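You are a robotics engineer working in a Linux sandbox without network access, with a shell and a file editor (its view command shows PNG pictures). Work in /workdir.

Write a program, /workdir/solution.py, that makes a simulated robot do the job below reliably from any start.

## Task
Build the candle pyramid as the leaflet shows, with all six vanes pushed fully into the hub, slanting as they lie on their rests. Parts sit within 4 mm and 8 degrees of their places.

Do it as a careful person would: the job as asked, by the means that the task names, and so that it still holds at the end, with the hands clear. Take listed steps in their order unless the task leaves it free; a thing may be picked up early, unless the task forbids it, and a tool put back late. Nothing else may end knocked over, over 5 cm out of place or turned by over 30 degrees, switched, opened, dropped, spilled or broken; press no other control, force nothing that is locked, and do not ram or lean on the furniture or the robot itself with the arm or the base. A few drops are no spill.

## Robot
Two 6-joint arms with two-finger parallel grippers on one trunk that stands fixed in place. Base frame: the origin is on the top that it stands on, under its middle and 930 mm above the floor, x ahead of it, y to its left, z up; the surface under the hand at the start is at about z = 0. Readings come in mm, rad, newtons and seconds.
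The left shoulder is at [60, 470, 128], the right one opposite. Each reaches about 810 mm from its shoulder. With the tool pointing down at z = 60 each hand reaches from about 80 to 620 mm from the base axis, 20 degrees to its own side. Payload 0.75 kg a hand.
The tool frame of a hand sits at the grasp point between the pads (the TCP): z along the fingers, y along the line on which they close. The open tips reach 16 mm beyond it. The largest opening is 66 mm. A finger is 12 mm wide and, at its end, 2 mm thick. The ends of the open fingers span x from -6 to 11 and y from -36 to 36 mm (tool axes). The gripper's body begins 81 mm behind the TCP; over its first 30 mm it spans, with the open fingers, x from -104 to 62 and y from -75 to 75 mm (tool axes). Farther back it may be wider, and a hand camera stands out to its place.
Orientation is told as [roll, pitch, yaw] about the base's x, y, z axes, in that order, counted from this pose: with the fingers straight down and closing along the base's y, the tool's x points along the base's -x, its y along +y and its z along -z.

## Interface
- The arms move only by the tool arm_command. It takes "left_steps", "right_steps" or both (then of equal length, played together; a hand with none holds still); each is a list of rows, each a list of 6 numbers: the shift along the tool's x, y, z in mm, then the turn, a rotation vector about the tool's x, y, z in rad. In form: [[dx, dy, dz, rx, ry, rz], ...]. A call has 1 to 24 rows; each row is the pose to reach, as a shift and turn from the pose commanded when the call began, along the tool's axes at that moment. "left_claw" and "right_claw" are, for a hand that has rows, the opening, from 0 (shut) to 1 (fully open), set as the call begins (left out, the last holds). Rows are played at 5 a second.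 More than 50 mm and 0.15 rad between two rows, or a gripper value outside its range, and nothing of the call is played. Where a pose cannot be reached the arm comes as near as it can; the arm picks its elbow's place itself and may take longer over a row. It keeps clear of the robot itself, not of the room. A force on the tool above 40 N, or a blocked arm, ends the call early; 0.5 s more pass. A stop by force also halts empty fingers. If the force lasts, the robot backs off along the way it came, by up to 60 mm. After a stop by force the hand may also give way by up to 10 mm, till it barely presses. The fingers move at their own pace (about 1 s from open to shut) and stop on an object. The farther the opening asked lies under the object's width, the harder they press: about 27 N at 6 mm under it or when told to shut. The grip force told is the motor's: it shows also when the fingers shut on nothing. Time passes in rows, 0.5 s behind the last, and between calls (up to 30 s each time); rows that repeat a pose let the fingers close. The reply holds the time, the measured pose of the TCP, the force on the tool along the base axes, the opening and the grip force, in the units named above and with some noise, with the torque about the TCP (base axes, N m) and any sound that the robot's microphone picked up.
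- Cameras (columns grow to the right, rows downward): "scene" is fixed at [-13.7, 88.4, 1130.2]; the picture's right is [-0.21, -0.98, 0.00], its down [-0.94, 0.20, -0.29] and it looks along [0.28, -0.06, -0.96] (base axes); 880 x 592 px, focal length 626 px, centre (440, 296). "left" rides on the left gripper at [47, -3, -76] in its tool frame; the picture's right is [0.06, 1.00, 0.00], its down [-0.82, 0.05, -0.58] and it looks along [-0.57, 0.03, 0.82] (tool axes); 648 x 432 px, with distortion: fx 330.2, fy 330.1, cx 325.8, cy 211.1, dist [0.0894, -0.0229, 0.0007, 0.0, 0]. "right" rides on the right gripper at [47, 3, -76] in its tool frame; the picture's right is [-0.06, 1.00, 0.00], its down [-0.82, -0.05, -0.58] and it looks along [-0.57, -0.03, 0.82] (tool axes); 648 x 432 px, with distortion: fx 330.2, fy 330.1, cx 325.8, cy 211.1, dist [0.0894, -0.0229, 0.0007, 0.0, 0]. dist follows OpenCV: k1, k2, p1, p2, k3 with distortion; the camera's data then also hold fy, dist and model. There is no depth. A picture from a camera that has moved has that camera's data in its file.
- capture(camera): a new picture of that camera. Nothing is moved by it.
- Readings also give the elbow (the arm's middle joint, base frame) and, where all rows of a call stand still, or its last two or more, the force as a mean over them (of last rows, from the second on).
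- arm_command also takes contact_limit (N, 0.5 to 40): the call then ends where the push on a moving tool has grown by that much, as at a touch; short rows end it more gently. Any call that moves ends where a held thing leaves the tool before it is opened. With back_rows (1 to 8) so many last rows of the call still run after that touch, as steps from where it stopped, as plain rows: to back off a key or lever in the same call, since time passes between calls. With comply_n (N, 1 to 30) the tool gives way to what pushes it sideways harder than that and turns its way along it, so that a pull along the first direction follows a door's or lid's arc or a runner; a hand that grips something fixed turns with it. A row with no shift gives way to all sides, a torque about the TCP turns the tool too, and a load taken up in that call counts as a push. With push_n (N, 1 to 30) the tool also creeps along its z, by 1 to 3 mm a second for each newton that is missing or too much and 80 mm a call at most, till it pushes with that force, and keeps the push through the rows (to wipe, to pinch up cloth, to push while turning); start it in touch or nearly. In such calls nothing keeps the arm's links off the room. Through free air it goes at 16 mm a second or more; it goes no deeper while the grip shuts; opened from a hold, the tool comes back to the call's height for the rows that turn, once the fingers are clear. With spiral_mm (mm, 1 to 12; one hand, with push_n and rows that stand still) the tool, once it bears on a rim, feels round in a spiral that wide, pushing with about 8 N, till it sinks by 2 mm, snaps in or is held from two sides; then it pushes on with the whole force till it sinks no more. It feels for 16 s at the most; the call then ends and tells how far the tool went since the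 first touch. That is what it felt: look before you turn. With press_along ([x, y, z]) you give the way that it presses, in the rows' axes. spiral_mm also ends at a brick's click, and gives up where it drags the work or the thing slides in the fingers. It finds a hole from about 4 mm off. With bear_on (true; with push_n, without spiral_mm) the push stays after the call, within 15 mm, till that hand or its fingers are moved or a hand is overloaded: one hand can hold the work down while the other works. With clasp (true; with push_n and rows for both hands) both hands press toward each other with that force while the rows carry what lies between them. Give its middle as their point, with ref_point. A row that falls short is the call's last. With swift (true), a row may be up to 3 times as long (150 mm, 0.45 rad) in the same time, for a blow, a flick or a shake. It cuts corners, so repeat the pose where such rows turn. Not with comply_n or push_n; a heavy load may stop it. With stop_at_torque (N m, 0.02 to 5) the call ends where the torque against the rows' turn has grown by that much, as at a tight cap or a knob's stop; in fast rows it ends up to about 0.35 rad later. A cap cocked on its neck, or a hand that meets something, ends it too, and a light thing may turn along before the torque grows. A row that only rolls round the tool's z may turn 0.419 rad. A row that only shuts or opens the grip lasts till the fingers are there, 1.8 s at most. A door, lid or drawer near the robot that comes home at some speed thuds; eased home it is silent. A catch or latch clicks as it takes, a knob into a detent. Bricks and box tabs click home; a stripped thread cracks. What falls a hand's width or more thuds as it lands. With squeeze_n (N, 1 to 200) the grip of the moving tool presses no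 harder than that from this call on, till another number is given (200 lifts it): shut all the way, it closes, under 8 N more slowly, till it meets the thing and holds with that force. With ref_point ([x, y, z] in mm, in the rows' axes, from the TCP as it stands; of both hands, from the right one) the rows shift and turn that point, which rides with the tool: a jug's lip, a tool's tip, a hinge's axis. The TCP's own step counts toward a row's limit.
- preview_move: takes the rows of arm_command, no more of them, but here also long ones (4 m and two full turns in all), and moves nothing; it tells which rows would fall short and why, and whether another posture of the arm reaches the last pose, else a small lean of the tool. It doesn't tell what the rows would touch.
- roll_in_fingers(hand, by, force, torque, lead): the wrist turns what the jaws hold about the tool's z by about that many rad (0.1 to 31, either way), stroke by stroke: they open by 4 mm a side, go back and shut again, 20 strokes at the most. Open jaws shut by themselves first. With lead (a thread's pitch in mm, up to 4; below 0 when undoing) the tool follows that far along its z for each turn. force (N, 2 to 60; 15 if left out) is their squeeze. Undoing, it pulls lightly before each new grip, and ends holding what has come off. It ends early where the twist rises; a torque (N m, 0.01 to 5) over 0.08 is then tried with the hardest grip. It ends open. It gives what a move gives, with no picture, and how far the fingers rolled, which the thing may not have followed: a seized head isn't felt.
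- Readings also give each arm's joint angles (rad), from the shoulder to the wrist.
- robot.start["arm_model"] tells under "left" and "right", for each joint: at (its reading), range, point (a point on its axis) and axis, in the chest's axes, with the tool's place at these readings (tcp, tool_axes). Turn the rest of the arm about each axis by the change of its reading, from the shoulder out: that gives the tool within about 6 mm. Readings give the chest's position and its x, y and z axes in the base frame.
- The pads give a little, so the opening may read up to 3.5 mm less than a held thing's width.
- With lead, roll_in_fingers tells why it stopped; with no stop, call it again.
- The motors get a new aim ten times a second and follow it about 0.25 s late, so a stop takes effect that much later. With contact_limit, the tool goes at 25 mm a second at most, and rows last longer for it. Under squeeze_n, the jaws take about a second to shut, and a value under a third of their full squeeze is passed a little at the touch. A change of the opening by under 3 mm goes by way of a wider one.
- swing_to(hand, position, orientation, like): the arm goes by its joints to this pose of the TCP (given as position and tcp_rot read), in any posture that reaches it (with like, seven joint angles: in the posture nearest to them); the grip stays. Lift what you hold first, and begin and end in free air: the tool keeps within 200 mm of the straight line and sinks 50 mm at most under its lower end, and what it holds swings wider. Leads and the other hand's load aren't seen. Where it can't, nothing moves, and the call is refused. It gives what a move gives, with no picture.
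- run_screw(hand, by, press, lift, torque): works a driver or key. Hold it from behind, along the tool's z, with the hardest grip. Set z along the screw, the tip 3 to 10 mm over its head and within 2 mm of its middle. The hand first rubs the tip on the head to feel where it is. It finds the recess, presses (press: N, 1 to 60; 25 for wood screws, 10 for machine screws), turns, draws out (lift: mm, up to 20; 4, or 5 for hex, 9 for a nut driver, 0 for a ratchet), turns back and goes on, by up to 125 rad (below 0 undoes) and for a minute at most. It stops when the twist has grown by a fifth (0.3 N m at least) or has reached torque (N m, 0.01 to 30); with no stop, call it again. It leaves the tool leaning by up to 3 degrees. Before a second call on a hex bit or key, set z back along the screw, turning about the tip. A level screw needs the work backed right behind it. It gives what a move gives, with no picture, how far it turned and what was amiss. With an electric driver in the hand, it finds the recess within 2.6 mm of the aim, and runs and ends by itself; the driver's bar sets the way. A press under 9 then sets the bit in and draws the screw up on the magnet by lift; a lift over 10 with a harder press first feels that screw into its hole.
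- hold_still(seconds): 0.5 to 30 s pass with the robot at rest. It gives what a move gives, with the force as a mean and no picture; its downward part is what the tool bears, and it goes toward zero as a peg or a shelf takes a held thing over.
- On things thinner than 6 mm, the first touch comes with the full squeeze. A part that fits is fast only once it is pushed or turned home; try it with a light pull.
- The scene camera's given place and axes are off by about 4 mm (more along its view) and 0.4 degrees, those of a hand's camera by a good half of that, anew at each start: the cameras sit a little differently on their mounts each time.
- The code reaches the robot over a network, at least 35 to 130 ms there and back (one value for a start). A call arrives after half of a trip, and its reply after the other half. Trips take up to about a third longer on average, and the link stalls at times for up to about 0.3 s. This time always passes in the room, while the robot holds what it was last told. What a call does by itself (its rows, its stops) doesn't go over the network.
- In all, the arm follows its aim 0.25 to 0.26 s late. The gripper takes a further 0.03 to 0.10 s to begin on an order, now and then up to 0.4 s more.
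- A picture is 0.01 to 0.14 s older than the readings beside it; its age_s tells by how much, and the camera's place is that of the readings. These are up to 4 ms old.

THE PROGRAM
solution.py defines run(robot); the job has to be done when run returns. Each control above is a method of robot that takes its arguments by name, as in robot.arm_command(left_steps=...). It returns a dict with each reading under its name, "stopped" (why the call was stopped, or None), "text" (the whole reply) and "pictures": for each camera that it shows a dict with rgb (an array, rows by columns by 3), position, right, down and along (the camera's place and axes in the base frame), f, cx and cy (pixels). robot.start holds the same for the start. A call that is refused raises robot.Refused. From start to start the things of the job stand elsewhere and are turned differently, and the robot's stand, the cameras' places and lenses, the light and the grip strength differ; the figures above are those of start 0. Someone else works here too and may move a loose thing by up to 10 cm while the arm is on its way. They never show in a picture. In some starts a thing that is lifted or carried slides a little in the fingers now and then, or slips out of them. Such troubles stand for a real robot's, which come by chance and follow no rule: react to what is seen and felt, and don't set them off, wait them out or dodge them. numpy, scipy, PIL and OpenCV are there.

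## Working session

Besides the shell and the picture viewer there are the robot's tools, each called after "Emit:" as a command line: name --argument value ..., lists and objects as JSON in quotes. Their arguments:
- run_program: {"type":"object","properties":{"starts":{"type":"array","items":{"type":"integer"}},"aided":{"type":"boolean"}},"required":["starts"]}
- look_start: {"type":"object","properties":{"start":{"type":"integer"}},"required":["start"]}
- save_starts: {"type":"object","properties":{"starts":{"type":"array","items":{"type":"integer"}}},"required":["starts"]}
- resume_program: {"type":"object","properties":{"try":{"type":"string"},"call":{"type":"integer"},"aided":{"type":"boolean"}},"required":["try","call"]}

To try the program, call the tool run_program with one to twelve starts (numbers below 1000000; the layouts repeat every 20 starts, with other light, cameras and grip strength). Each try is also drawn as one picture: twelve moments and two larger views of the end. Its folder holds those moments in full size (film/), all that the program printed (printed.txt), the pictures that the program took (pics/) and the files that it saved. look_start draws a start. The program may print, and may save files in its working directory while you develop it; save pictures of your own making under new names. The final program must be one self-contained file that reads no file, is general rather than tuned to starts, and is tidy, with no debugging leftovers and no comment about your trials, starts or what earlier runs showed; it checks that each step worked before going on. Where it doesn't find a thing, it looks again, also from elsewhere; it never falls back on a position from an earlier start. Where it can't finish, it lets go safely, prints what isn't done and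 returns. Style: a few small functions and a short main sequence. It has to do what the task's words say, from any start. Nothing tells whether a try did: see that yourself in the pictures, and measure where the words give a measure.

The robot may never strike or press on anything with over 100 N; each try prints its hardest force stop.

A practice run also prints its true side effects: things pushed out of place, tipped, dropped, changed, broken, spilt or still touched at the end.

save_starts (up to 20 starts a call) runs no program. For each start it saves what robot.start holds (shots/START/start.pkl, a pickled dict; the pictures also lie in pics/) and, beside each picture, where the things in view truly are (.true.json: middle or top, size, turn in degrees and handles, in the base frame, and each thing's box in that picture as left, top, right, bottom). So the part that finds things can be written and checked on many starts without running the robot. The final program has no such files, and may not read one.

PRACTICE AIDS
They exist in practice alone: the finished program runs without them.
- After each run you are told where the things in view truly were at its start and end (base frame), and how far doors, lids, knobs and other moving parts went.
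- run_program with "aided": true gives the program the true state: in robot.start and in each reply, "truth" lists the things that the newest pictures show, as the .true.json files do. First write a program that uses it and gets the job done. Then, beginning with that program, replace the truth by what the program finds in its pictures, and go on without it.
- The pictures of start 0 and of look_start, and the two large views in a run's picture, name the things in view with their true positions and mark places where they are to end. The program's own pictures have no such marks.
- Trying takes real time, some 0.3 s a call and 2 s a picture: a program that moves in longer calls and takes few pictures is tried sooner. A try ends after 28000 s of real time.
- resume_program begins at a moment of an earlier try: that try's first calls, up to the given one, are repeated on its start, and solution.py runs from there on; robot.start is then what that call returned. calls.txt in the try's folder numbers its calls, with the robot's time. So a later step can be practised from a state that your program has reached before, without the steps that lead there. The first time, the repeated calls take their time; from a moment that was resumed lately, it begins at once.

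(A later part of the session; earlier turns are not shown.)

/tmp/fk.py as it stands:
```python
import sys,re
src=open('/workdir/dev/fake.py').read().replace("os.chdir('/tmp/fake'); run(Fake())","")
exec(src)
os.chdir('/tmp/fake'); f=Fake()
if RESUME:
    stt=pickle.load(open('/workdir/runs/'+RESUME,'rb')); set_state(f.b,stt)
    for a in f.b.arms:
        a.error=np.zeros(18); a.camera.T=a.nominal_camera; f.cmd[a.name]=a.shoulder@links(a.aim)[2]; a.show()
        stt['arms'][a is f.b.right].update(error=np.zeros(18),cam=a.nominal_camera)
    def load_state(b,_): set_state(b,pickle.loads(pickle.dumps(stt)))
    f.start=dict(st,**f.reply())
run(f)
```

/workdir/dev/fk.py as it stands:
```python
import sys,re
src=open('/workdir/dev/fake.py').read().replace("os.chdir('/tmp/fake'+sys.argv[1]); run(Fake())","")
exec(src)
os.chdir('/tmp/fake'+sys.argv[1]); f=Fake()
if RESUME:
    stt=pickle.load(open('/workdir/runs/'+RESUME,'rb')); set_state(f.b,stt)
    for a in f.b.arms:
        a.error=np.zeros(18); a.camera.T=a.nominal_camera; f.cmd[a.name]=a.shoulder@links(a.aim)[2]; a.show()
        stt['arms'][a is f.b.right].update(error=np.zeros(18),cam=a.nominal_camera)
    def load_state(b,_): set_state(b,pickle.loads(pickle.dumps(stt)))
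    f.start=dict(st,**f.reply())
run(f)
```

```bash
cd /workdir; W=170 dev/ev.sh 017_start42 | cut -c1-170 | sed -n '3,40p'; W=170 dev/ev.sh 017_start41 | grep -E '^(van|pre|rot)' | head -16 | cut -c1-170;  W=200 dev/ev.sh 017_start54 | head -10 | cut -c1-200
```

```text
tur0 c35 t53: <holes True -152.5 -> -151.5> laz58/lean36/dn g5.0 > 12.1 > 12.2 > 12.1 > 12.1! > 12.0! > 11.9 > 12.0! > 12.1 <the turntable does not go into its hole>
tur0 c99 t132: > 6.2 0.1 T0.2
sin3 c119 t150: idF raz-59/lean36/dn g18.6 > 8.3 1.7 0.3 T0.4
sin4 c158 t206: raz100/lean12/up g18.8 > 9.3 > 9.3! > 8.8 > 8.1 6.0 0.6 T0.7
sin2 c212 t269: <holes True 100.7 -> 107.0> raz-59/lean36/dn g18.8 > 5.8 1.1 2.0 0.5 T0.5 T0.3 T0.3 T0.4
pil5 c257 t330: laz-165/lean25/dn g18.0 > 5.6 0.1 T0.2
pil6 c284 t366: laz90/lean15/dn g18.8 > 6.5 -1.0 T0.2
pil7 c311 t406: laz75/lean35/dn g18.2 > 7.4 0.6 T0.1
pil8 c338 t441: laz60/lean25/dn g18.6 > 6.7 -0.5 T0.3 T0.4 T0.3 T0.1 T0.2
cro9 c369 t481: laz-135/lean35/dn g25.2 > 39.8 > 39.9 > 39.8 > 39.8 > 32.4 27.3 20.7 11.6 4.7 1.2 0.8 T0.3
hub1 c437 t553: raz-60/lean34/dn g14.3 > 10.3 2.4 0.3 T-0.3
van10 c476 t612: raz90/lean25/dn g7.3 > 11.2 6.4 2.3 -0.3 F2.3
pre10 c510 t649: T0.2 g0.0 T0.1
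rot10 c522 t664: T0.2 g0.0 T0.2 <swing left 0>
van11 c535 t686: raz90/lean25/dn g6.8 > 12.6 8.3 0.5 F1.1
pre11 c565 t723: T0.4 T0.9 g0.0 T0.6 T0.5
rot11 c577 t738: T0.2 T0.7 g0.0 T0.8 T1.0 <swing left 0>
van12 c590 t761: raz90/lean20/dn g6.8 > 13.0 9.3 3.6 0.0 T0.2
rot12 c624 t799: T0.5 T0.7 T0.5 g0.0 T0.5 T1.0 F1.3 <swing left 1>
van13 c637 t822: raz90/lean25/dn g7.0 > 12.2 7.1 0.2 T0.2
rot13 c667 t858: T0.2 F1.0 T0.3 T0.6 g0.0 F-0.2 T0.9 T0.2 T0.6 <swing left 2>
van10 c680 t881: T0.7
van14 c682 t884: raz90/lean20/dn g7.0 > 12.4 12.2 > 12.7 12.5 > 13.5! > 11.1 7.5 6.7 F8.9
pre14 c737 t939: F1.4 T1.0 T0.6 T0.5 F7.8 g0.0 F2.4 F1.0 T0.7 T0.5 F7.8 <a vane is not fully in after a push>
van10 c749 t955: T0.9
pre14 c751 t957: F1.0 T1.0 T0.7 T0.4 F7.8 g0.0 F1.2 T0.7 T0.4 F7.8 <a vane is not fully in after a push>
van10 c763 t972: T0.9
pre14 c765 t975: F1.0 F1.3 T0.7 T0.4 F7.7 g0.4 F1.4 T0.6 T0.5 F8.0 <a vane is not fully in after a push>
van10 c777 t990: T0.8
pre14 c779 t992: F1.0 F1.5 T0.7 T0.4 F8.0 g0.1 F1.5 T0.7 T0.4 F8.0 <a vane is not fully in after a push>
van10 c791 t1008: T0.7
pre14 c793 t1010: F1.4 F1.6 T0.8 T0.4 F8.0 g0.0 F1.7 T0.8 T0.4 F8.0 <a vane is not fully in after a push>
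van10 c805 t1026: T0.6
pre14 c807 t1028: F1.4 F1.7 T0.8 T0.4 F8.1 g0.0 F1.8 T0.8 T0.4 F8.1 <a vane is not fully in after a push>
van10 c819 t1043: T0.8
pre14 c821 t1046: F1.1 F1.7 T0.9 T0.5 F8.2 g0.2 F1.8 T0.9 T0.4 F8.3 <a vane is not fully in after a push>
van10 c833 t1061: T0.5
pre14 c835 t1063: F1.2 F1.8 T0.9 T0.5 F8.3 g0.0 F1.9 T0.9 T0.4 F8.3 <a vane is not fully in after a push>
van10 c385 t505: raz90/lean25/dn g9.7 > 12.2 12.1 > 11.0 8.0 1.7 0.0 T0.3
rot10 c427 t546: T0.6 g0.0 T0.6 <swing left 1>
van11 c440 t568: raz90/lean25/dn g7.0 > 12.2 8.2 2.5 -0.3 T0.2
rot11 c474 t604: T0.6 T0.3 g0.1 T0.8 T0.4 <swing left 1>
van12 c487 t625: raz90/lean20/dn g8.8 > 11.8 7.8 2.0 -0.1 T0.1
rot12 c520 t660: T0.9 T0.2 T0.3 g0.0 F1.4 T0.2 T1.0 <swing left 0>
van13 c533 t682: raz90/lean20/dn g6.8 > 12.0 8.9 1.7 0.1 T0.3
rot13 c566 t719: F1.2 T0.7 T0.2 T0.6 g0.0 T0.5 F1.1 T0.9 T0.5 <swing left 2>
van14 c579 t741: raz90/lean20/dn g6.7 > 9.8 2.3 0.3 T0.5
rot14 c609 t776: T0.9 T0.8 T0.6 T0.3 T0.4 g0.1 F1.0 T0.3 F1.3 F2.5 T0.5 <swing left 2>
van15 c622 t797: raz90/lean20/dn g6.7 > 10.6 3.0 1.0 T0.4
rot15 c652 t832: F1.1 T0.8 T0.7 F1.1 T0.1 T0.3 g0.0 T0.8 T0.9 F1.1 F1.1 T0.4 T0.7 <swing left 1>
rot10 c665 t854: F1.1 T0.9 T0.5 T0.8 T0.5 T0.4 g0.0 F1.5 T0.6 F1.2 T0.4 T0.9 T0.4 <swing left 1>
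rot11 c678 t878: F1.2 T0.9 T0.7 T0.7 T0.6 T0.6 g0.0 F1.3 F1.2 T0.6 F1.1 T0.8 T0.9 <swing left 0>
rot12 c691 t900: F1.5 T0.9 T0.8 T0.9 T0.7 T0.7 g0.0 F2.0 T1.0 T0.8 T0.6 T0.9 F1.3 <swing left 1>
rot13 c704 t923: F1.7 F1.0 T0.6 T0.8 T0.8 T0.9 g0.0 F1.8 F1.6 T0.7 T0.7 T0.5 F1.3 <swing left 1>
#### 017_start54

tur0 c35 t48: laz-56/lean2/up g5.1 > 5.9 0.3 T0.1
sin2 c65 t93: lNONE <staging 16 cpu10.8> raz180/lean15/dn g18.6 raz89/lean36/up g18.8 > 3.8 0.3 T0.3
sin3 c114 t180: lNONE <staging 16 cpu9.4> raz-180/lean14/dn g18.2 raz120/lean46/up g18.4 > 4.8 0.3 T0.3
sin4 c165 t265: <holes True -13.7 -> 114.4> raz-30/lean35/dn g18.5 <holes True 112.4 -> -10.4> <the right arm cannot reach>
sin4 c185 t296: <no way to put the singer in>
sin4 c185 t296: <staging aside> raz-15/lean35/dn g18.7 > 8.5 5.4 0.5 T0.5 F0.8 T0.2 T0.3
sin2 c238 t377: <holes True -7.8 -> 153.9> F-4.7 raz121/lean35/dn g18.5 <holes True 156.4 -> 112.6> > 3.9 0.7 T0.4 T0.3 T0.5 F-2.6
sin4 c276 t422: <holes True 110.9 -> 127.4> F21.6 lNONE <staging 16 cpu14.3> lNONE <no grasp for the singer>
```

```bash
cd /workdir; awk '/before turntable/,/before singer/' runs/017_start42/printed.txt | grep -E 'look|peek|run_in' | cut -c1-150 | sed -n '3,16p;31,36p'; awk '/before cross/,/before hub/' runs/017_start42/printed.txt | grep -E 'look|peek|run_in -' | cut -c1-250 | sed -n '3,17p' | sed -E 's/(l|r) [0-9.]+mm [0-9.]+d //g'
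```

```text
   run_in 12 miss [-0.8  0.2 -0.4] aside []
 look13 c50 t89 l 0.8mm 0.19d r 3.5mm 0.27d marks 0.88/960 | turntable 0.86/648 d5.5,2.1 [ 0.  -0.9 41.5] tilt0.5 yaw117.9 cpu0.6
   run_in 4 miss [-0.3  0.1 -1.8] aside []
 look14 c53 t92 l 0.3mm 0.08d r 0.4mm 0.05d marks 0.88/988 | turntable 0.87/661 d0.1,0.1 [-0.3  0.8 38.5] tilt0.5 yaw119.8 cpu0.6
   run_in -5.0 miss [ 2.5 -2.5  5.3] aside [[0. 0. 0.]]
 peek15 c56 t95 | turntable 0.84/615 d5.0,2.5 => short 12.1 aside 1.6 rot [ 1.1 -1.7 -0.4] 
 look16 c59 t97 l 0.6mm 0.12d r 0.3mm 0.04d marks 0.92/972 | turntable 0.92/654 d1.4,1.0 [-4.1  2.  40.1] tilt1.2 yaw119.4 cpu0.6
   run_in -5.0 miss [ 0.1 -1.7  5.3] aside [[-0.2  0.2  0. ]]
 peek17 c62 t100 | turntable 0.87/627 d3.7,1.5 => short 12.2 aside 2.4 rot [ 0.3 -0.9 -0.4] 
 look18 c65 t102 l 0.4mm 0.07d r 0.1mm 0.01d marks 0.92/950 | turntable 0.87/612 d1.4,0.7 [-1.1  3.3 40.5] tilt0.7 yaw120.3 cpu0.6
   run_in -5.0 miss [ 0.2 -1.2  5.4] aside [[ 0.1 -0.6  0. ]]
 peek19 c68 t105 | turntable 0.87/612 d4.4,2.1 => short 12.1 aside 3.4 rot [ 0.4 -1.4 -0.4] 
 look20 c71 t107 l 0.4mm 0.12d r 0.1mm 0.01d marks 0.92/950 | turntable 0.92/622 d1.7,1.0 [-3.8  3.8 40.5] tilt1.4 yaw119.9 cpu0.5
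   run_in -5.0 miss [ 0.8 -0.3  5.3] aside [[0.5 0.7 0. ]]
 look30 c104 t137 l 0.7mm 0.08d r 2.5mm 0.47d marks 0.94/821 | turntable 0.90/531 d1.7,0.9 [-1.5 -0.7 45.4] tilt1.3 yaw105.1 cpu0.6
   run_in 4 miss [-1.2  0.1 -1.6] aside []
 look31 c107 t140 l 0.2mm 0.12d r 0.9mm 0.13d marks 0.93/824 | turntable 0.91/593 d0.2,0.1 [-0.9  0.8 38.4] tilt0.6 yaw105.0 cpu0.6
   run_in -5.0 miss [-0.6  0.1 -0.2] aside [[0. 0. 0.]]
 peek32 c110 t143 | turntable 0.89/589 d0.5,0.3 => short 6.2 aside 0.3 rot [ 0.4  0.1 -0.1] 
 peek33 c113 t145 | turntable 0.88/593 d1.4,0.6 => short 0.1 aside 0.3 rot [ 0.4 -0.2 -0.2] 
 look98 c385 t511 marks 0.87/470 | cross 0.84/722 d0.6,1.6 [ -1.    1.  182.1] tilt1.5 yaw44.5 | turntable 0.88/170 d0.1,0.1 [ 0.2  0.1 24.6] tilt0.3 yaw102.7 cpu0.7
   run_in -5.0 miss [-0.9 -1.   5.1] aside [[0. 0. 0.]]
 peek99 c388 t514 | cross 0.82/596 d0.9,2.0 | turntable 0.91/176 d0.1,0.2 => short 39.8 aside 1.6 rot [-0.4  1.4 -1. ] 
 look100 c391 t516 marks 0.88/566 | cross 0.75/557 d0.1,0.2 [ -0.7   1.2 188.4] tilt0.4 yaw45.0 | turntable 0.88/185 d0.1,0.2 [ 0.2  0.2 24.6] tilt0.4 yaw102.7 cpu0.7
   run_in -5.0 miss [-0.3  0.1  4.9] aside [[-0.2  0.2  0. ]]
 peek101 c394 t519 | cross 0.83/603 d0.8,1.2 | turntable 0.91/187 d0.1,1.0 => short 39.9 aside 1.9 rot [-0.5  1.  -0.4] 
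 look102 c397 t521 marks 0.89/599 | cross 0.80/570 d0.3,0.3 [  0.    2.  189.3] tilt0.0 yaw45.0 | turntable 0.87/191 d0.1,0.5 [ 0.2  0.2 24.6] tilt0.5 yaw102.0 cpu0.7
   run_in -5.0 miss [ 0.8 -0.2  5.4] aside [[ 0.1 -0.6  0. ]]
 peek103 c400 t524 | cross 0.80/579 d0.2,0.7 | turntable 0.90/199 d0.4,0.3 => short 39.8 aside 0.9 rot [-1.1  0.3 -0. ] 
 look104 c403 t526 marks 0.91/605 | cross 0.80/571 d0.9,0.3 [ -0.3   0.9 188.6] tilt0.4 yaw45.2 | turntable 0.88/188 d0.2,0.3 [-0.  -0.1 24.5] tilt0.4 yaw102.2 cpu0.7
   run_in -5.0 miss [-0.3  0.6  5.5] aside [[0.5 0.7 0. ]]
 peek105 c406 t529 | cross 0.84/621 d0.5,0.3 | turntable 0.91/200 d0.2,0.1 => short 39.8 aside 1.6 rot [-0.9 -0.4 -0.1] 
 look106 c409 t531 marks 0.91/618 | cross 0.79/562 d0.7,0.2 [  0.4   2.  189.5] tilt0.5 yaw45.5 | turntable 0.89/199 d0.1,0.1 [ 0.1 -0.2 24.5] tilt0.3 yaw102.1 cpu0.7
   run_in -5.0 miss [-1.  -0.6 -1.6] aside [[-1.2 -0.2  0. ]]
 peek107 c412 t534 | cross 0.86/662 d0.5,0.2 | turntable 0.90/160 d0.1,1.2 => short 32.4 aside 1.4 rot [ 0.  -0.8  0.1] 
```

```bash
cd /workdir; ls; wc -l src/*.py; cat dev/mk.sh; cat dev/dry.sh
```

```text
__pycache__
bak
dev
pics
runs
shots
solution.py
src
start0
   89 src/a_geom.py
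  197 src/b_shape.py
  153 src/c_model.py
  268 src/d_fit.py
  207 src/e_arm.py
  120 src/f_parts.py
  198 src/g_bench.py
  272 src/h_plan.py
  274 src/i_hands.py
  224 src/j_job.py
 2002 total
#!/bin/sh
# mk.sh [resume-state] [extra file]: solution.py with development hooks
cd /workdir; (cat src/[a-y]_*.py dev/tools.py dev/state.py; echo "RESUME='$1'"; cat dev/debug.py $2) > solution.py; python3 -m py_compile solution.py
#!/bin/sh
# dry.sh SECONDS START : dry run of solution.py on the stand-in
cd /workdir; mkdir -p runs/fake$2; OMP_NUM_THREADS=1 timeout $1 python3 -u dev/fk.py $2 > runs/fake$2/printed.txt 2>&1; dev/ev.sh fake$2; tail -4 runs/fake$2/printed.txt | cut -c1-200
```

```bash
cd /workdir; cat src/j_job.py
```

```text
# ---------------------------------------------------------------- the job

SOCKETS = [T @ pose([HUB_FLAT - SOCKET_DEPTH, 0, SOCKET_HEIGHT]) for T in turned_about(pose(), 6)]


def survey(bench):
    """Find the mat and the loose parts, and learn where the hands truly are."""
    find_mat(bench)
    for arm in bench.arms:
        park(bench, arm)
    find_mat(bench)
    spot_lost(bench, scene_view(bench))
    for arm in bench.arms:
        calibrate_camera(bench.robot, arm)
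        look_around(bench, arm, SURVEY)


def turn_to_face(bench, direction):
    """The turn of the hub that brings a direction round to where the right arm puts vanes in best."""
    shoulder = (bench.stand.T @ bench.right.shoulder)[:3, 3] - bench.base.T[:3, 3]
    return wrap(heading(shoulder) - rad(8) - heading(direction))


def facing_costs(bench, poses, holes):
    """A cost for how far from the right arm the nearest of so many holes round each pose faces."""
    return np.array([(wrap(turn_to_face(bench, T[:3, 0]), 2 * np.pi / holes) / 0.35) ** 2 for T in poses])


def place_for(bench, part):
    base, turntable, hub = bench.base, bench.turntable, bench.hub
    others = [p for p in bench.parts if p.kind is part.kind and p is not part]
    if part.kind is TURNTABLE:
        seats = turned_about(pose(SHAFT_FOOT * Z), 24)
        return Place(base, seats, BEARING_TOP - SHAFT_FOOT, costs=facing_costs(bench, seats, 3))
    if part.kind is SINGER:
        holes = free_seats(turntable, [pose(hole - SINGER_PEG * Z) for hole in SINGER_HOLES], others)
        seats = [T for hole in holes for T in turned_about(hole, 24)]
        return Place(turntable, seats, SINGER_PEG)
    if part.kind is PILLAR:
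        holes = free_seats(base, [pose(hole + PILLAR_FOOT * Z) for hole in PILLAR_HOLES], others)
        seats = [T for hole in holes for T in turned_about(hole, 24)]
        return Place(base, seats, PILLAR_PEG, costs=np.repeat(np.arange(len(holes)) * 3.0, 24))
    if part.kind is CROSS:
        seats = turned_about(pose(CROSS_FOOT * Z, rot(np.pi / 4 * Z)), 4)
        return Place(base, seats, SHAFT_FOOT + SHAFT_LENGTH - CROSS_FOOT)
    if part.kind is HUB:
        seats = turned_about(pose(HUB_FOOT * Z), 24)
        return Place(base, seats, SHAFT_FOOT + SHAFT_LENGTH - HUB_FOOT, costs=facing_costs(bench, seats, 6))
    seats = free_seats(hub, SOCKETS, others)
    return Place(hub, seats, SOCKET_DEPTH, -X, facing_costs(bench, hub.world() @ seats, 1))


def fit_part(bench, part):
    """Find a part, grip it and put it in; one that sits in its hole already is only pushed home."""
    arm, views = next((arm for arm in bench.arms if arm.held is part), None), []
    if arm and part.setbacks % 3 == 0:
        put_aside(bench, arm)
        arm = None
    if not arm and part.kind is SINGER:
        find_holes(bench, [scene_view(bench)] + look(bench, bench.arms).views)
    if not part.found:
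        search(bench, part)
    if not arm and not part.sure:
        views = examine(bench, part)
    place = place_for(bench, part)
    seat = place.entered(part)
    if seat is not None:
        place = place.only(seat)
    if not arm:
        if judge(part, place) or part.parent is bench.hub:
            return
        arm = pick(bench, part, place, [bench.right] if part.kind is VANE else bench.arms, views)
        if seat is None:
            lift(arm)
    {VANE: VaneInsertion, CROSS: ShaftInsertion, HUB: ShaftInsertion}.get(part.kind, Insertion)(bench, arm, place).run()


def recheck(bench, group):
    """Look with both hands whether these parts, all in their holes on one holder, are home."""
    holder = group[0].parent
    doubts = {holder: holder.spread(1, [2, 2, 6])} if isinstance(holder, Part) else {}
    doubts.update({p: p.spread([2, 0.4, 0.4] if p.kind is VANE else [0.4, 0.4, 2], 1.5, 0 * Z) for p in group})
    before = [p.T for p in group]
    fit = look(bench, bench.arms, doubts)
    if holder is bench.hub and fit.support(*doubts)[0] < 0.5:
        for part, T in zip(group, before):
            part.T = T
        find_rotor(bench, fit.views)
        fit = look(bench, bench.arms, doubts)
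    for part in group:
        share, count = fit.support(part)
        part.sure = borne_out(fit, part) or count < 25 * share
        judge(part, place_for(bench, part))


def inspect(bench, group):
    """See that none of a group's parts has been shifted while the others went in."""
    points = np.array([p.middle() for p in group])
    for arm in bench.arms:
        others = ghost(bench.other(arm), bench.other(arm).tool())
        go(bench, arm, viewpoint(bench, arm, points, 260, 55, avoid=others))
    recheck(bench, group)


def hover(bench, vane, poses):
    """Bring the right hand over the first of the poses, see how the vane stands, and shut the fingers."""
    arm = bench.right
    points = apply(vane.world(), np.outer([16, 30, 50], X))
    watch(bench, arm, [*poses, *(backed(T, 45) for T in poses)], points, FULL_OPENING)
    go(bench, arm, backed(poses[0], 50))
    recheck(bench, bench.riders(bench.hub)[1:])
    if vane.parent is not bench.hub:
        raise Failed('a vane was not seen in its socket')
    arm.grip(0)


def withdraw(bench, T):
    bench.right.move(T, 8.0)
    bench.right.move(backed(T, 50), 20.0)
    bench.right.grip(FULL_OPENING)
    recheck(bench, bench.riders(bench.hub)[1:])


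def press_home(bench, vane):
    """Push a vane in with a fingertip at its outer end, rising a little so that it doesn't droop and jam."""
    def finger(distance):
        tip = [VANE_LENGTH + distance, 0, np.clip(-0.25 * distance, -3, 2)]
        return vane.world() @ pose(tip, tool_axes(180, 25)) @ pose([5.8, 0, -5])

    hover(bench, vane, [finger(20), finger(-8)])
    short = max(norm(vane.T[:2, 3]) - (HUB_FLAT - SOCKET_DEPTH), 0)
    bench.right.move(finger(20), 12.0)
    bench.right.run_up(finger(-short - 3), unit(finger(-1)[:3, 3] - finger(0)[:3, 3]))
    vane.T = vane.T @ pose(-short * X)
    withdraw(bench, finger(15))
    if not vane.fitted:
        raise Failed('a vane is not fully in after a push')


def turn_rotor(bench, vane):
    """Turn the hub with a fingertip at the side of a vane, till the next socket faces the right arm."""
    def finger(angle):
        axes = turn((heading(vane.world()[:3, 0]) + angle) * Z)
        return shifted(axes, bench.base.T[:3, 3]) @ grasp([88, 0, HUB_FOOT], 180, 20, 0, 0)

    def arc():
        angle = turn_to_face(bench, vane.world()[:3, 0]) - np.pi / 3
        return angle, [finger(a) for a in np.linspace(rad(33), angle + rad(14.5), 9)]

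    hover(bench, vane, arc()[1][::4])
    angle, poses = arc()
    bench.right.move(poses[0], 12.0)
    bench.right.follow(bench.right.reach(poses), 5.0)
    bench.hub.T = turn(angle * Z) @ bench.hub.T
    withdraw(bench, finger(rad(25)))
    if facing_vane(bench) is vane:
        raise Failed('the hub did not turn')


def facing_vane(bench):
    """The vane, if any, in the socket that faces the right arm."""
    socket = min(bench.hub.world() @ SOCKETS, key=lambda T: abs(turn_to_face(bench, T[:3, 0])))
    return next((p for p in bench.riders(bench.hub)[1:] if p.world()[:3, 0] @ socket[:3, 0] > 0.9), None)


def next_step(bench, group):
    """What to do next, and with which part: one in hand or in doubt comes first, a lying one before the others."""
    loose = [p for p in group if not p.fitted and p.parent is not bench.hub]
    urgent = [p for p in loose if p.parent or p.found and not p.sure]
    vane = facing_vane(bench) if group is bench.vanes else None
    if not urgent and vane:
        return turn_rotor if vane.fitted else press_home, vane
    held = [arm.held for arm in bench.arms if arm.held]
    return fit_part, min(held or urgent or loose, key=lambda p: (p.setbacks, not p.found, p.world()[2, 2] > 0.5))


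def fit_group(bench, group):
    for _ in range(6 * len(group) + 4):
        if all(p.fitted for p in group):
            return
        act, part = next_step(bench, group)
        try:
            act(bench, part)
            for arm in bench.arms:
                arm.mishaps.clear()
            if len(group) > 1 and all(p.fitted for p in group):
                inspect(bench, group)
        except Failed as problem:
            print('Setback:', problem)
            part.setbacks += 1
            for arm in bench.arms:
                arm.mishaps.append(arm.q)
    if not all(p.fitted for p in group):
        raise Failed(f'the {group[0].kind.name} step could not be finished')


def build(bench):
    for group in ([bench.turntable], bench.singers, bench.pillars, [bench.cross], [bench.hub], bench.vanes):
        fit_group(bench, group)


def finish(bench):
    """Lay down what is still held, take the hands clear and say what is not done."""
    for arm in bench.arms:
        try:
            if arm.held:
                put_aside(bench, arm)
            park(bench, arm)
        except Failed as problem:
            print('While clearing the hands:', problem)
    missing = collections.Counter(p.kind.name for p in bench.parts if not p.fitted)
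    print('Not in place: ' + ', '.join(f'{n} x {name}' for name, n in missing.items()) if missing else 'The pyramid is built.')


def run(robot):
    bench = Bench(robot)
    try:
        survey(bench)
        build(bench)
    except Failed as problem:
        print('Stopped:', problem)
    finish(bench)
```

```bash
cd /workdir; cat src/i_hands.py
```

```text
# ---------------------------------------------------------------- finding a part and taking it

SURVEY = ((0, 150, 350, 60, 60), (60, 200, 300, 55, 0), (0, 80, 280, 40, 80), (-60, 220, 300, 60, 130),
          (30, 260, 300, 75, 50))           # x, y, distance, dip and azimuth of views of the left half


def look_around(bench, arm, views, done=lambda: False):
    """Look over the arm's half of the table and note the lost parts that show."""
    for x, y, distance, dip, azimuth in views:
        if done():
            break
        with contextlib.suppress(Failed):
            points = np.array([[x, y * arm.side, 30.0]])
            go(bench, arm, viewpoint(bench, arm, points, distance, dip, rad(-arm.side * azimuth)))
            spot_lost(bench, look(bench, [arm]).views[0])
    park(bench, arm)


def search(bench, part):
    """Look for a lost part with the scene camera, then with each hand."""
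    for arm in bench.arms:
        park(bench, arm)
    spot_lost(bench, scene_view(bench))
    for arm in bench.arms:
        if not part.found:
            look_around(bench, arm, SURVEY, lambda: part.found)
    if not part.found:
        raise Failed(f'the {part.kind.name} was not found')


def examine(bench, part):
    """Look at a roughly known part from close by, and from a second side if need be; returns the views."""
    arm, views, azimuth = bench.left if part.middle()[1] > 60 else bench.right, [], None
    for dip in (60, 50):
        points = part.middle() + np.array([0 * Z, 12 * X, -12 * X, 12 * Y, -12 * Y])
        go(bench, arm, viewpoint(bench, arm, points, 140 + 1.6 * part.kind.radius, dip, across=azimuth))
        views += look(bench, [arm]).views
        azimuth = heading(views[-1].world()[:3, 2])
        if identify(bench, views, part):
            if part is bench.turntable:
                find_holes(bench, views)
            return views
        part.found = True
    part.lose()
    raise Failed(f'the {part.kind.name} is not where it was seen')


def close_in(arm, T):
    """Take the open fingers to a grasp, making up for what the arm falls short by."""
    nudge = np.zeros(3)
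    for back, tolerance in ((14, 0), (0, 1.8), (0, 2.2), (0, 0)):
        arm.move(shifted(backed(T, back), nudge), 8.0)
        miss = apply(arm.tool(), PAD) - apply(backed(T, back), PAD)
        if norm(miss) < tolerance:
            break
        nudge -= 0.7 * miss


def take_hold(bench, arm, part, grip, views=()):
    """Shut the fingers on a part, after a last look that it is still there."""
    go(bench, arm, backed(part.world() @ grip, 55))
    part.sure = False
    if not borne_out(look(bench, [arm], {part: part.spread(2.5, 4)}, views), part):
        raise Failed(f'the {part.kind.name} is not as it was seen')
    arm.grip(reach_for(bench, arm, part, part.world() @ grip)[1])
    close_in(arm, part.world() @ grip)
    arm.grip(0)
    width = arm.width
    if abs(width + 1.3 - part.kind.width) > 3.5:
        let_go(arm, part)
        raise Failed(f'the fingers shut to {width:.1f} mm on the {part.kind.name}')
    part.ride(arm.hand)
    part.T[1, 3] -= apply(part.T, apply(grip, PAD))[1]
    arm.held, part.fitted = part, False


def lift(arm):
    axis = arm.held.world()[:3, 2]
    arm.move(shifted(arm.tool(), 18 * (axis if axis[2] > 0.85 else Z) + 17 * Z), 12.0)


def let_go(arm, part):
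    """Ease the arm, open the fingers and draw them back."""
    arm.ease()
    if arm.held:
        part.ride(None)
    arm.held = None
    arm.grip(max(part.kind.width + 12, 30))
    arm.move(backed(arm.tool(), 45), 20.0)
    arm.grip(FULL_OPENING)


def lay_down(bench, arm, place):
    part = arm.held
    seat, _ = choose_place(bench, arm, part, inv(part.T), place, arm.q, {})
    if seat is None:
        raise Failed(f'no place to lay the {part.kind.name} down')
    go(bench, arm, place.short_of(seat, 32) @ inv(part.T))
    look(bench, [arm], {part: part.spread(2, 4)})
    close_in(arm, place.short_of(seat, 0.5) @ inv(part.T))
    let_go(arm, part)


def put_aside(bench, arm):
    part = arm.held
    lay_down(bench, arm, Place(bench.mat, resting_poses(bench, part), 0, -part.lying[2]))
    part.sure = False


def pick(bench, part, place, arms, views):
    """Grip the part with the hand that can best put it in its place, laying it down once if it lies awkwardly."""
    part.lying = rot(np.pi / 2 * Y) if part.kind is PILLAR and part.T[2, 2] > 0.5 else part.world()[:3, :3]
    cost, arm, grip = best_grasp(bench, part, place, arms)
    stage = staging(bench, part, place, arms) if cost > AWKWARD and part.parent is None else None
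    _, helper, first_grip = best_grasp(bench, part, stage, bench.arms) if stage else (None, None, None)
    if first_grip is not None:
        take_hold(bench, helper, part, first_grip, views)
        lift(helper)
        lay_down(bench, helper, stage)
        views = examine(bench, part)
        cost, arm, grip = best_grasp(bench, part, place, arms)
    if grip is None:
        raise Failed(f'no grasp for the {part.kind.name}')
    take_hold(bench, arm, part, grip, views)
    return arm


# ---------------------------------------------------------------- putting a part in

HOME = 1.0          # a part counts as home when it is seen to be no more than this short of its seat


class Insertion:
    """One hand puts its part in a place while the other hand's camera watches from the side."""

    stroke, patience = 5.0, 4       # how far the first stroke goes in; how often a part that sticks is pushed again

    def __init__(self, bench, arm, place):
        self.bench, self.arm, self.part, self.place = bench, arm, arm.held, place
        self.seat, _ = choose_place(bench, arm, self.part, inv(self.part.T), place, arm.q, {})
        if self.seat is None:
            raise Failed(f'no way to put the {self.part.kind.name} in')
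        self.nudge = np.zeros(3)

    def lead(self, distance):
        """The part's pose on its way in, with its tip this far in front of the hole."""
        return self.place.short_of(self.seat, self.place.depth + distance)

    def across(self, v):
        """What of a shift misses the hole."""
        return v * [1, 1, 0]

    def tool_for(self, T):
        return shifted(T, self.nudge) @ inv(self.part.T)

    def move_to(self, short, pace=3.0):
        self.arm.move(self.tool_for(self.place.short_of(self.seat, short)), pace)

    def doubts(self, shift, tilt, sway):
        part, holder = self.part, self.place.holder
        doubts = {part: part.spread(shift, tilt, apply(inv(part.T), PAD) if self.arm.held else None)}
        if isinstance(holder, Part):
            doubts[holder] = holder.spread(sway, [1.5, 1.5, 5])
        return doubts

    def seen(self, fit):
        return borne_out(fit, self.part) and (self.place.holder is self.bench.base or borne_out(fit, self.place.holder))

    def measure(self, shift, tilt):
        """See how the part sits in the fingers, and how its holder stands."""
        for widen in (1, 3):
            before = self.part.T
            fit = look(self.bench, self.bench.arms, self.doubts(shift * widen, tilt * widen, 0.8))
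            if self.part.kind is SINGER:
                find_holes(self.bench, fit.views)
            if self.seen(fit):
                return
            self.part.T = before
            if self.part.kind is VANE:
                find_rotor(self.bench, fit.views)
        raise Failed(f'the {self.part.kind.name} was not seen in front of its hole')

    def depth_check(self):
        """See how far the part is short of its seat while it presses on its holder, which may give way."""
        holder, rest = self.place.holder, self.place.holder.T
        seen = self.seen(peek(self.bench, self.doubts(0.8, 1.5, 3.0)))
        short, aside, _ = self.place.shortfall(self.seat, self.part)
        holder.T = rest @ turn(seen * offset(rest, holder.T)[5] * Z)
        return short if seen and aside < 3.5 else np.inf

    def run_in(self, distance, aside=0.0):
        """Run up to this distance from the hole, and learn from the miss."""
        goal = shifted(self.lead(distance), aside)
        self.arm.run_up(self.tool_for(goal), unit(self.lead(0)[:3, 3] - self.lead(1)[:3, 3]))
        miss = self.part.world()[:3, 3] - goal[:3, 3]
        self.nudge -= 0.5 * (miss if distance > 0 else self.across(miss))

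    def push_on(self, short):
        """Push in steps while the part gives, easing off where it sticks; returns the least shortfall seen."""
        depth, stalls = self.place.depth, 0
        while HOME < short < depth - 0.3 and stalls < self.patience:
            self.move_to(max(short - (8 if short < depth - 3 else 4.5), -2))
            before, short = short, min(short, self.depth_check())
            if short > depth - 3:
                break
            if short > before - 1:
                stalls += 1
                self.move_to(short + 1.5)
        return short

    def enter(self):
        """Stroke the tip into the hole, trying round the aim after a miss; returns how far it stays short."""
        go(self.bench, self.arm, self.tool_for(self.lead(32)))
        self.run_in(12)
        self.measure(2, 4)
        self.run_in(4)
        for miss in range(8):
            self.measure(1, 2)
            self.run_in(-self.stroke, self.across(min(0.3 * miss, 1.2) * level(2.4 * miss)))
            short = self.push_on(self.depth_check())
            if short < self.place.depth - 4:
                return short
            self.move_to(self.place.depth + 7, 8.0)
        raise Failed(f'the {self.part.kind.name} does not go into its hole')

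    def run(self):
        """Put the part in, let go, and see that it stays in its hole."""
        part, place = self.part, self.place
        home = self.tool_for(place.poses[self.seat])
        points = np.array([place.short_of(self.seat, place.depth + distance)[:3, 3] for distance in (1, 10, 25, 40)])
        watch(self.bench, self.arm, [home, backed(home, 45), self.tool_for(self.lead(35))], points, part.kind.width + 12)
        inside = place.entered(part) is not None
        short = self.push_on(place.shortfall(self.seat, part)[0]) if inside else self.enter()
        let_go(self.arm, part)
        part.T = place.short_of(self.seat, short)
        part.sure = borne_out(look(self.bench, self.bench.arms, self.doubts(1.5, 3, 1.0)), part)
        if not judge(part, place) and part.parent is not self.bench.hub:
            raise Failed(f'the {part.kind.name} is not home in its seat')


class ShaftInsertion(Insertion):
    """The cross and the hub go over the tip of the shaft, which leans a little."""

    def lead(self, distance):
        lean = apply(self.bench.turntable.world(), SHAFT_LENGTH * Z) - self.bench.base.T[:3, 3]
        return shifted(super().lead(distance), self.across(lean))

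    def doubts(self, shift, tilt, sway):
        turntable = self.bench.turntable
        return {**super().doubts(shift, tilt, sway), turntable: turntable.spread(0.2, [0.8, 0.8, 5], 0 * Z)}


class VaneInsertion(Insertion):
    """A socket has no chamfer: the stem comes in from above at a slant, so that its lower edge drops in first."""

    stroke, patience = 3.5, 1

    def lead(self, distance):
        return super().lead(distance) @ pose((1.3 * distance + 3) * Z, rot(rad(5) * Y))

    def across(self, v):
        side = self.place.poses[self.seat][:3, 1]
        return side * (v @ side)


def judge(part, place):
    """Note whether a part that has been let go sits in its hole, and whether it is home."""
    seat = place.entered(part) if part.sure else None
    slack = min(1 + part.setbacks / 2, 2) if part.kind is VANE else 2
    part.ride(None if seat is None else place.holder)
    part.fitted = seat is not None and place.shortfall(seat, part)[0] < slack * HOME
    return part.fitted
```

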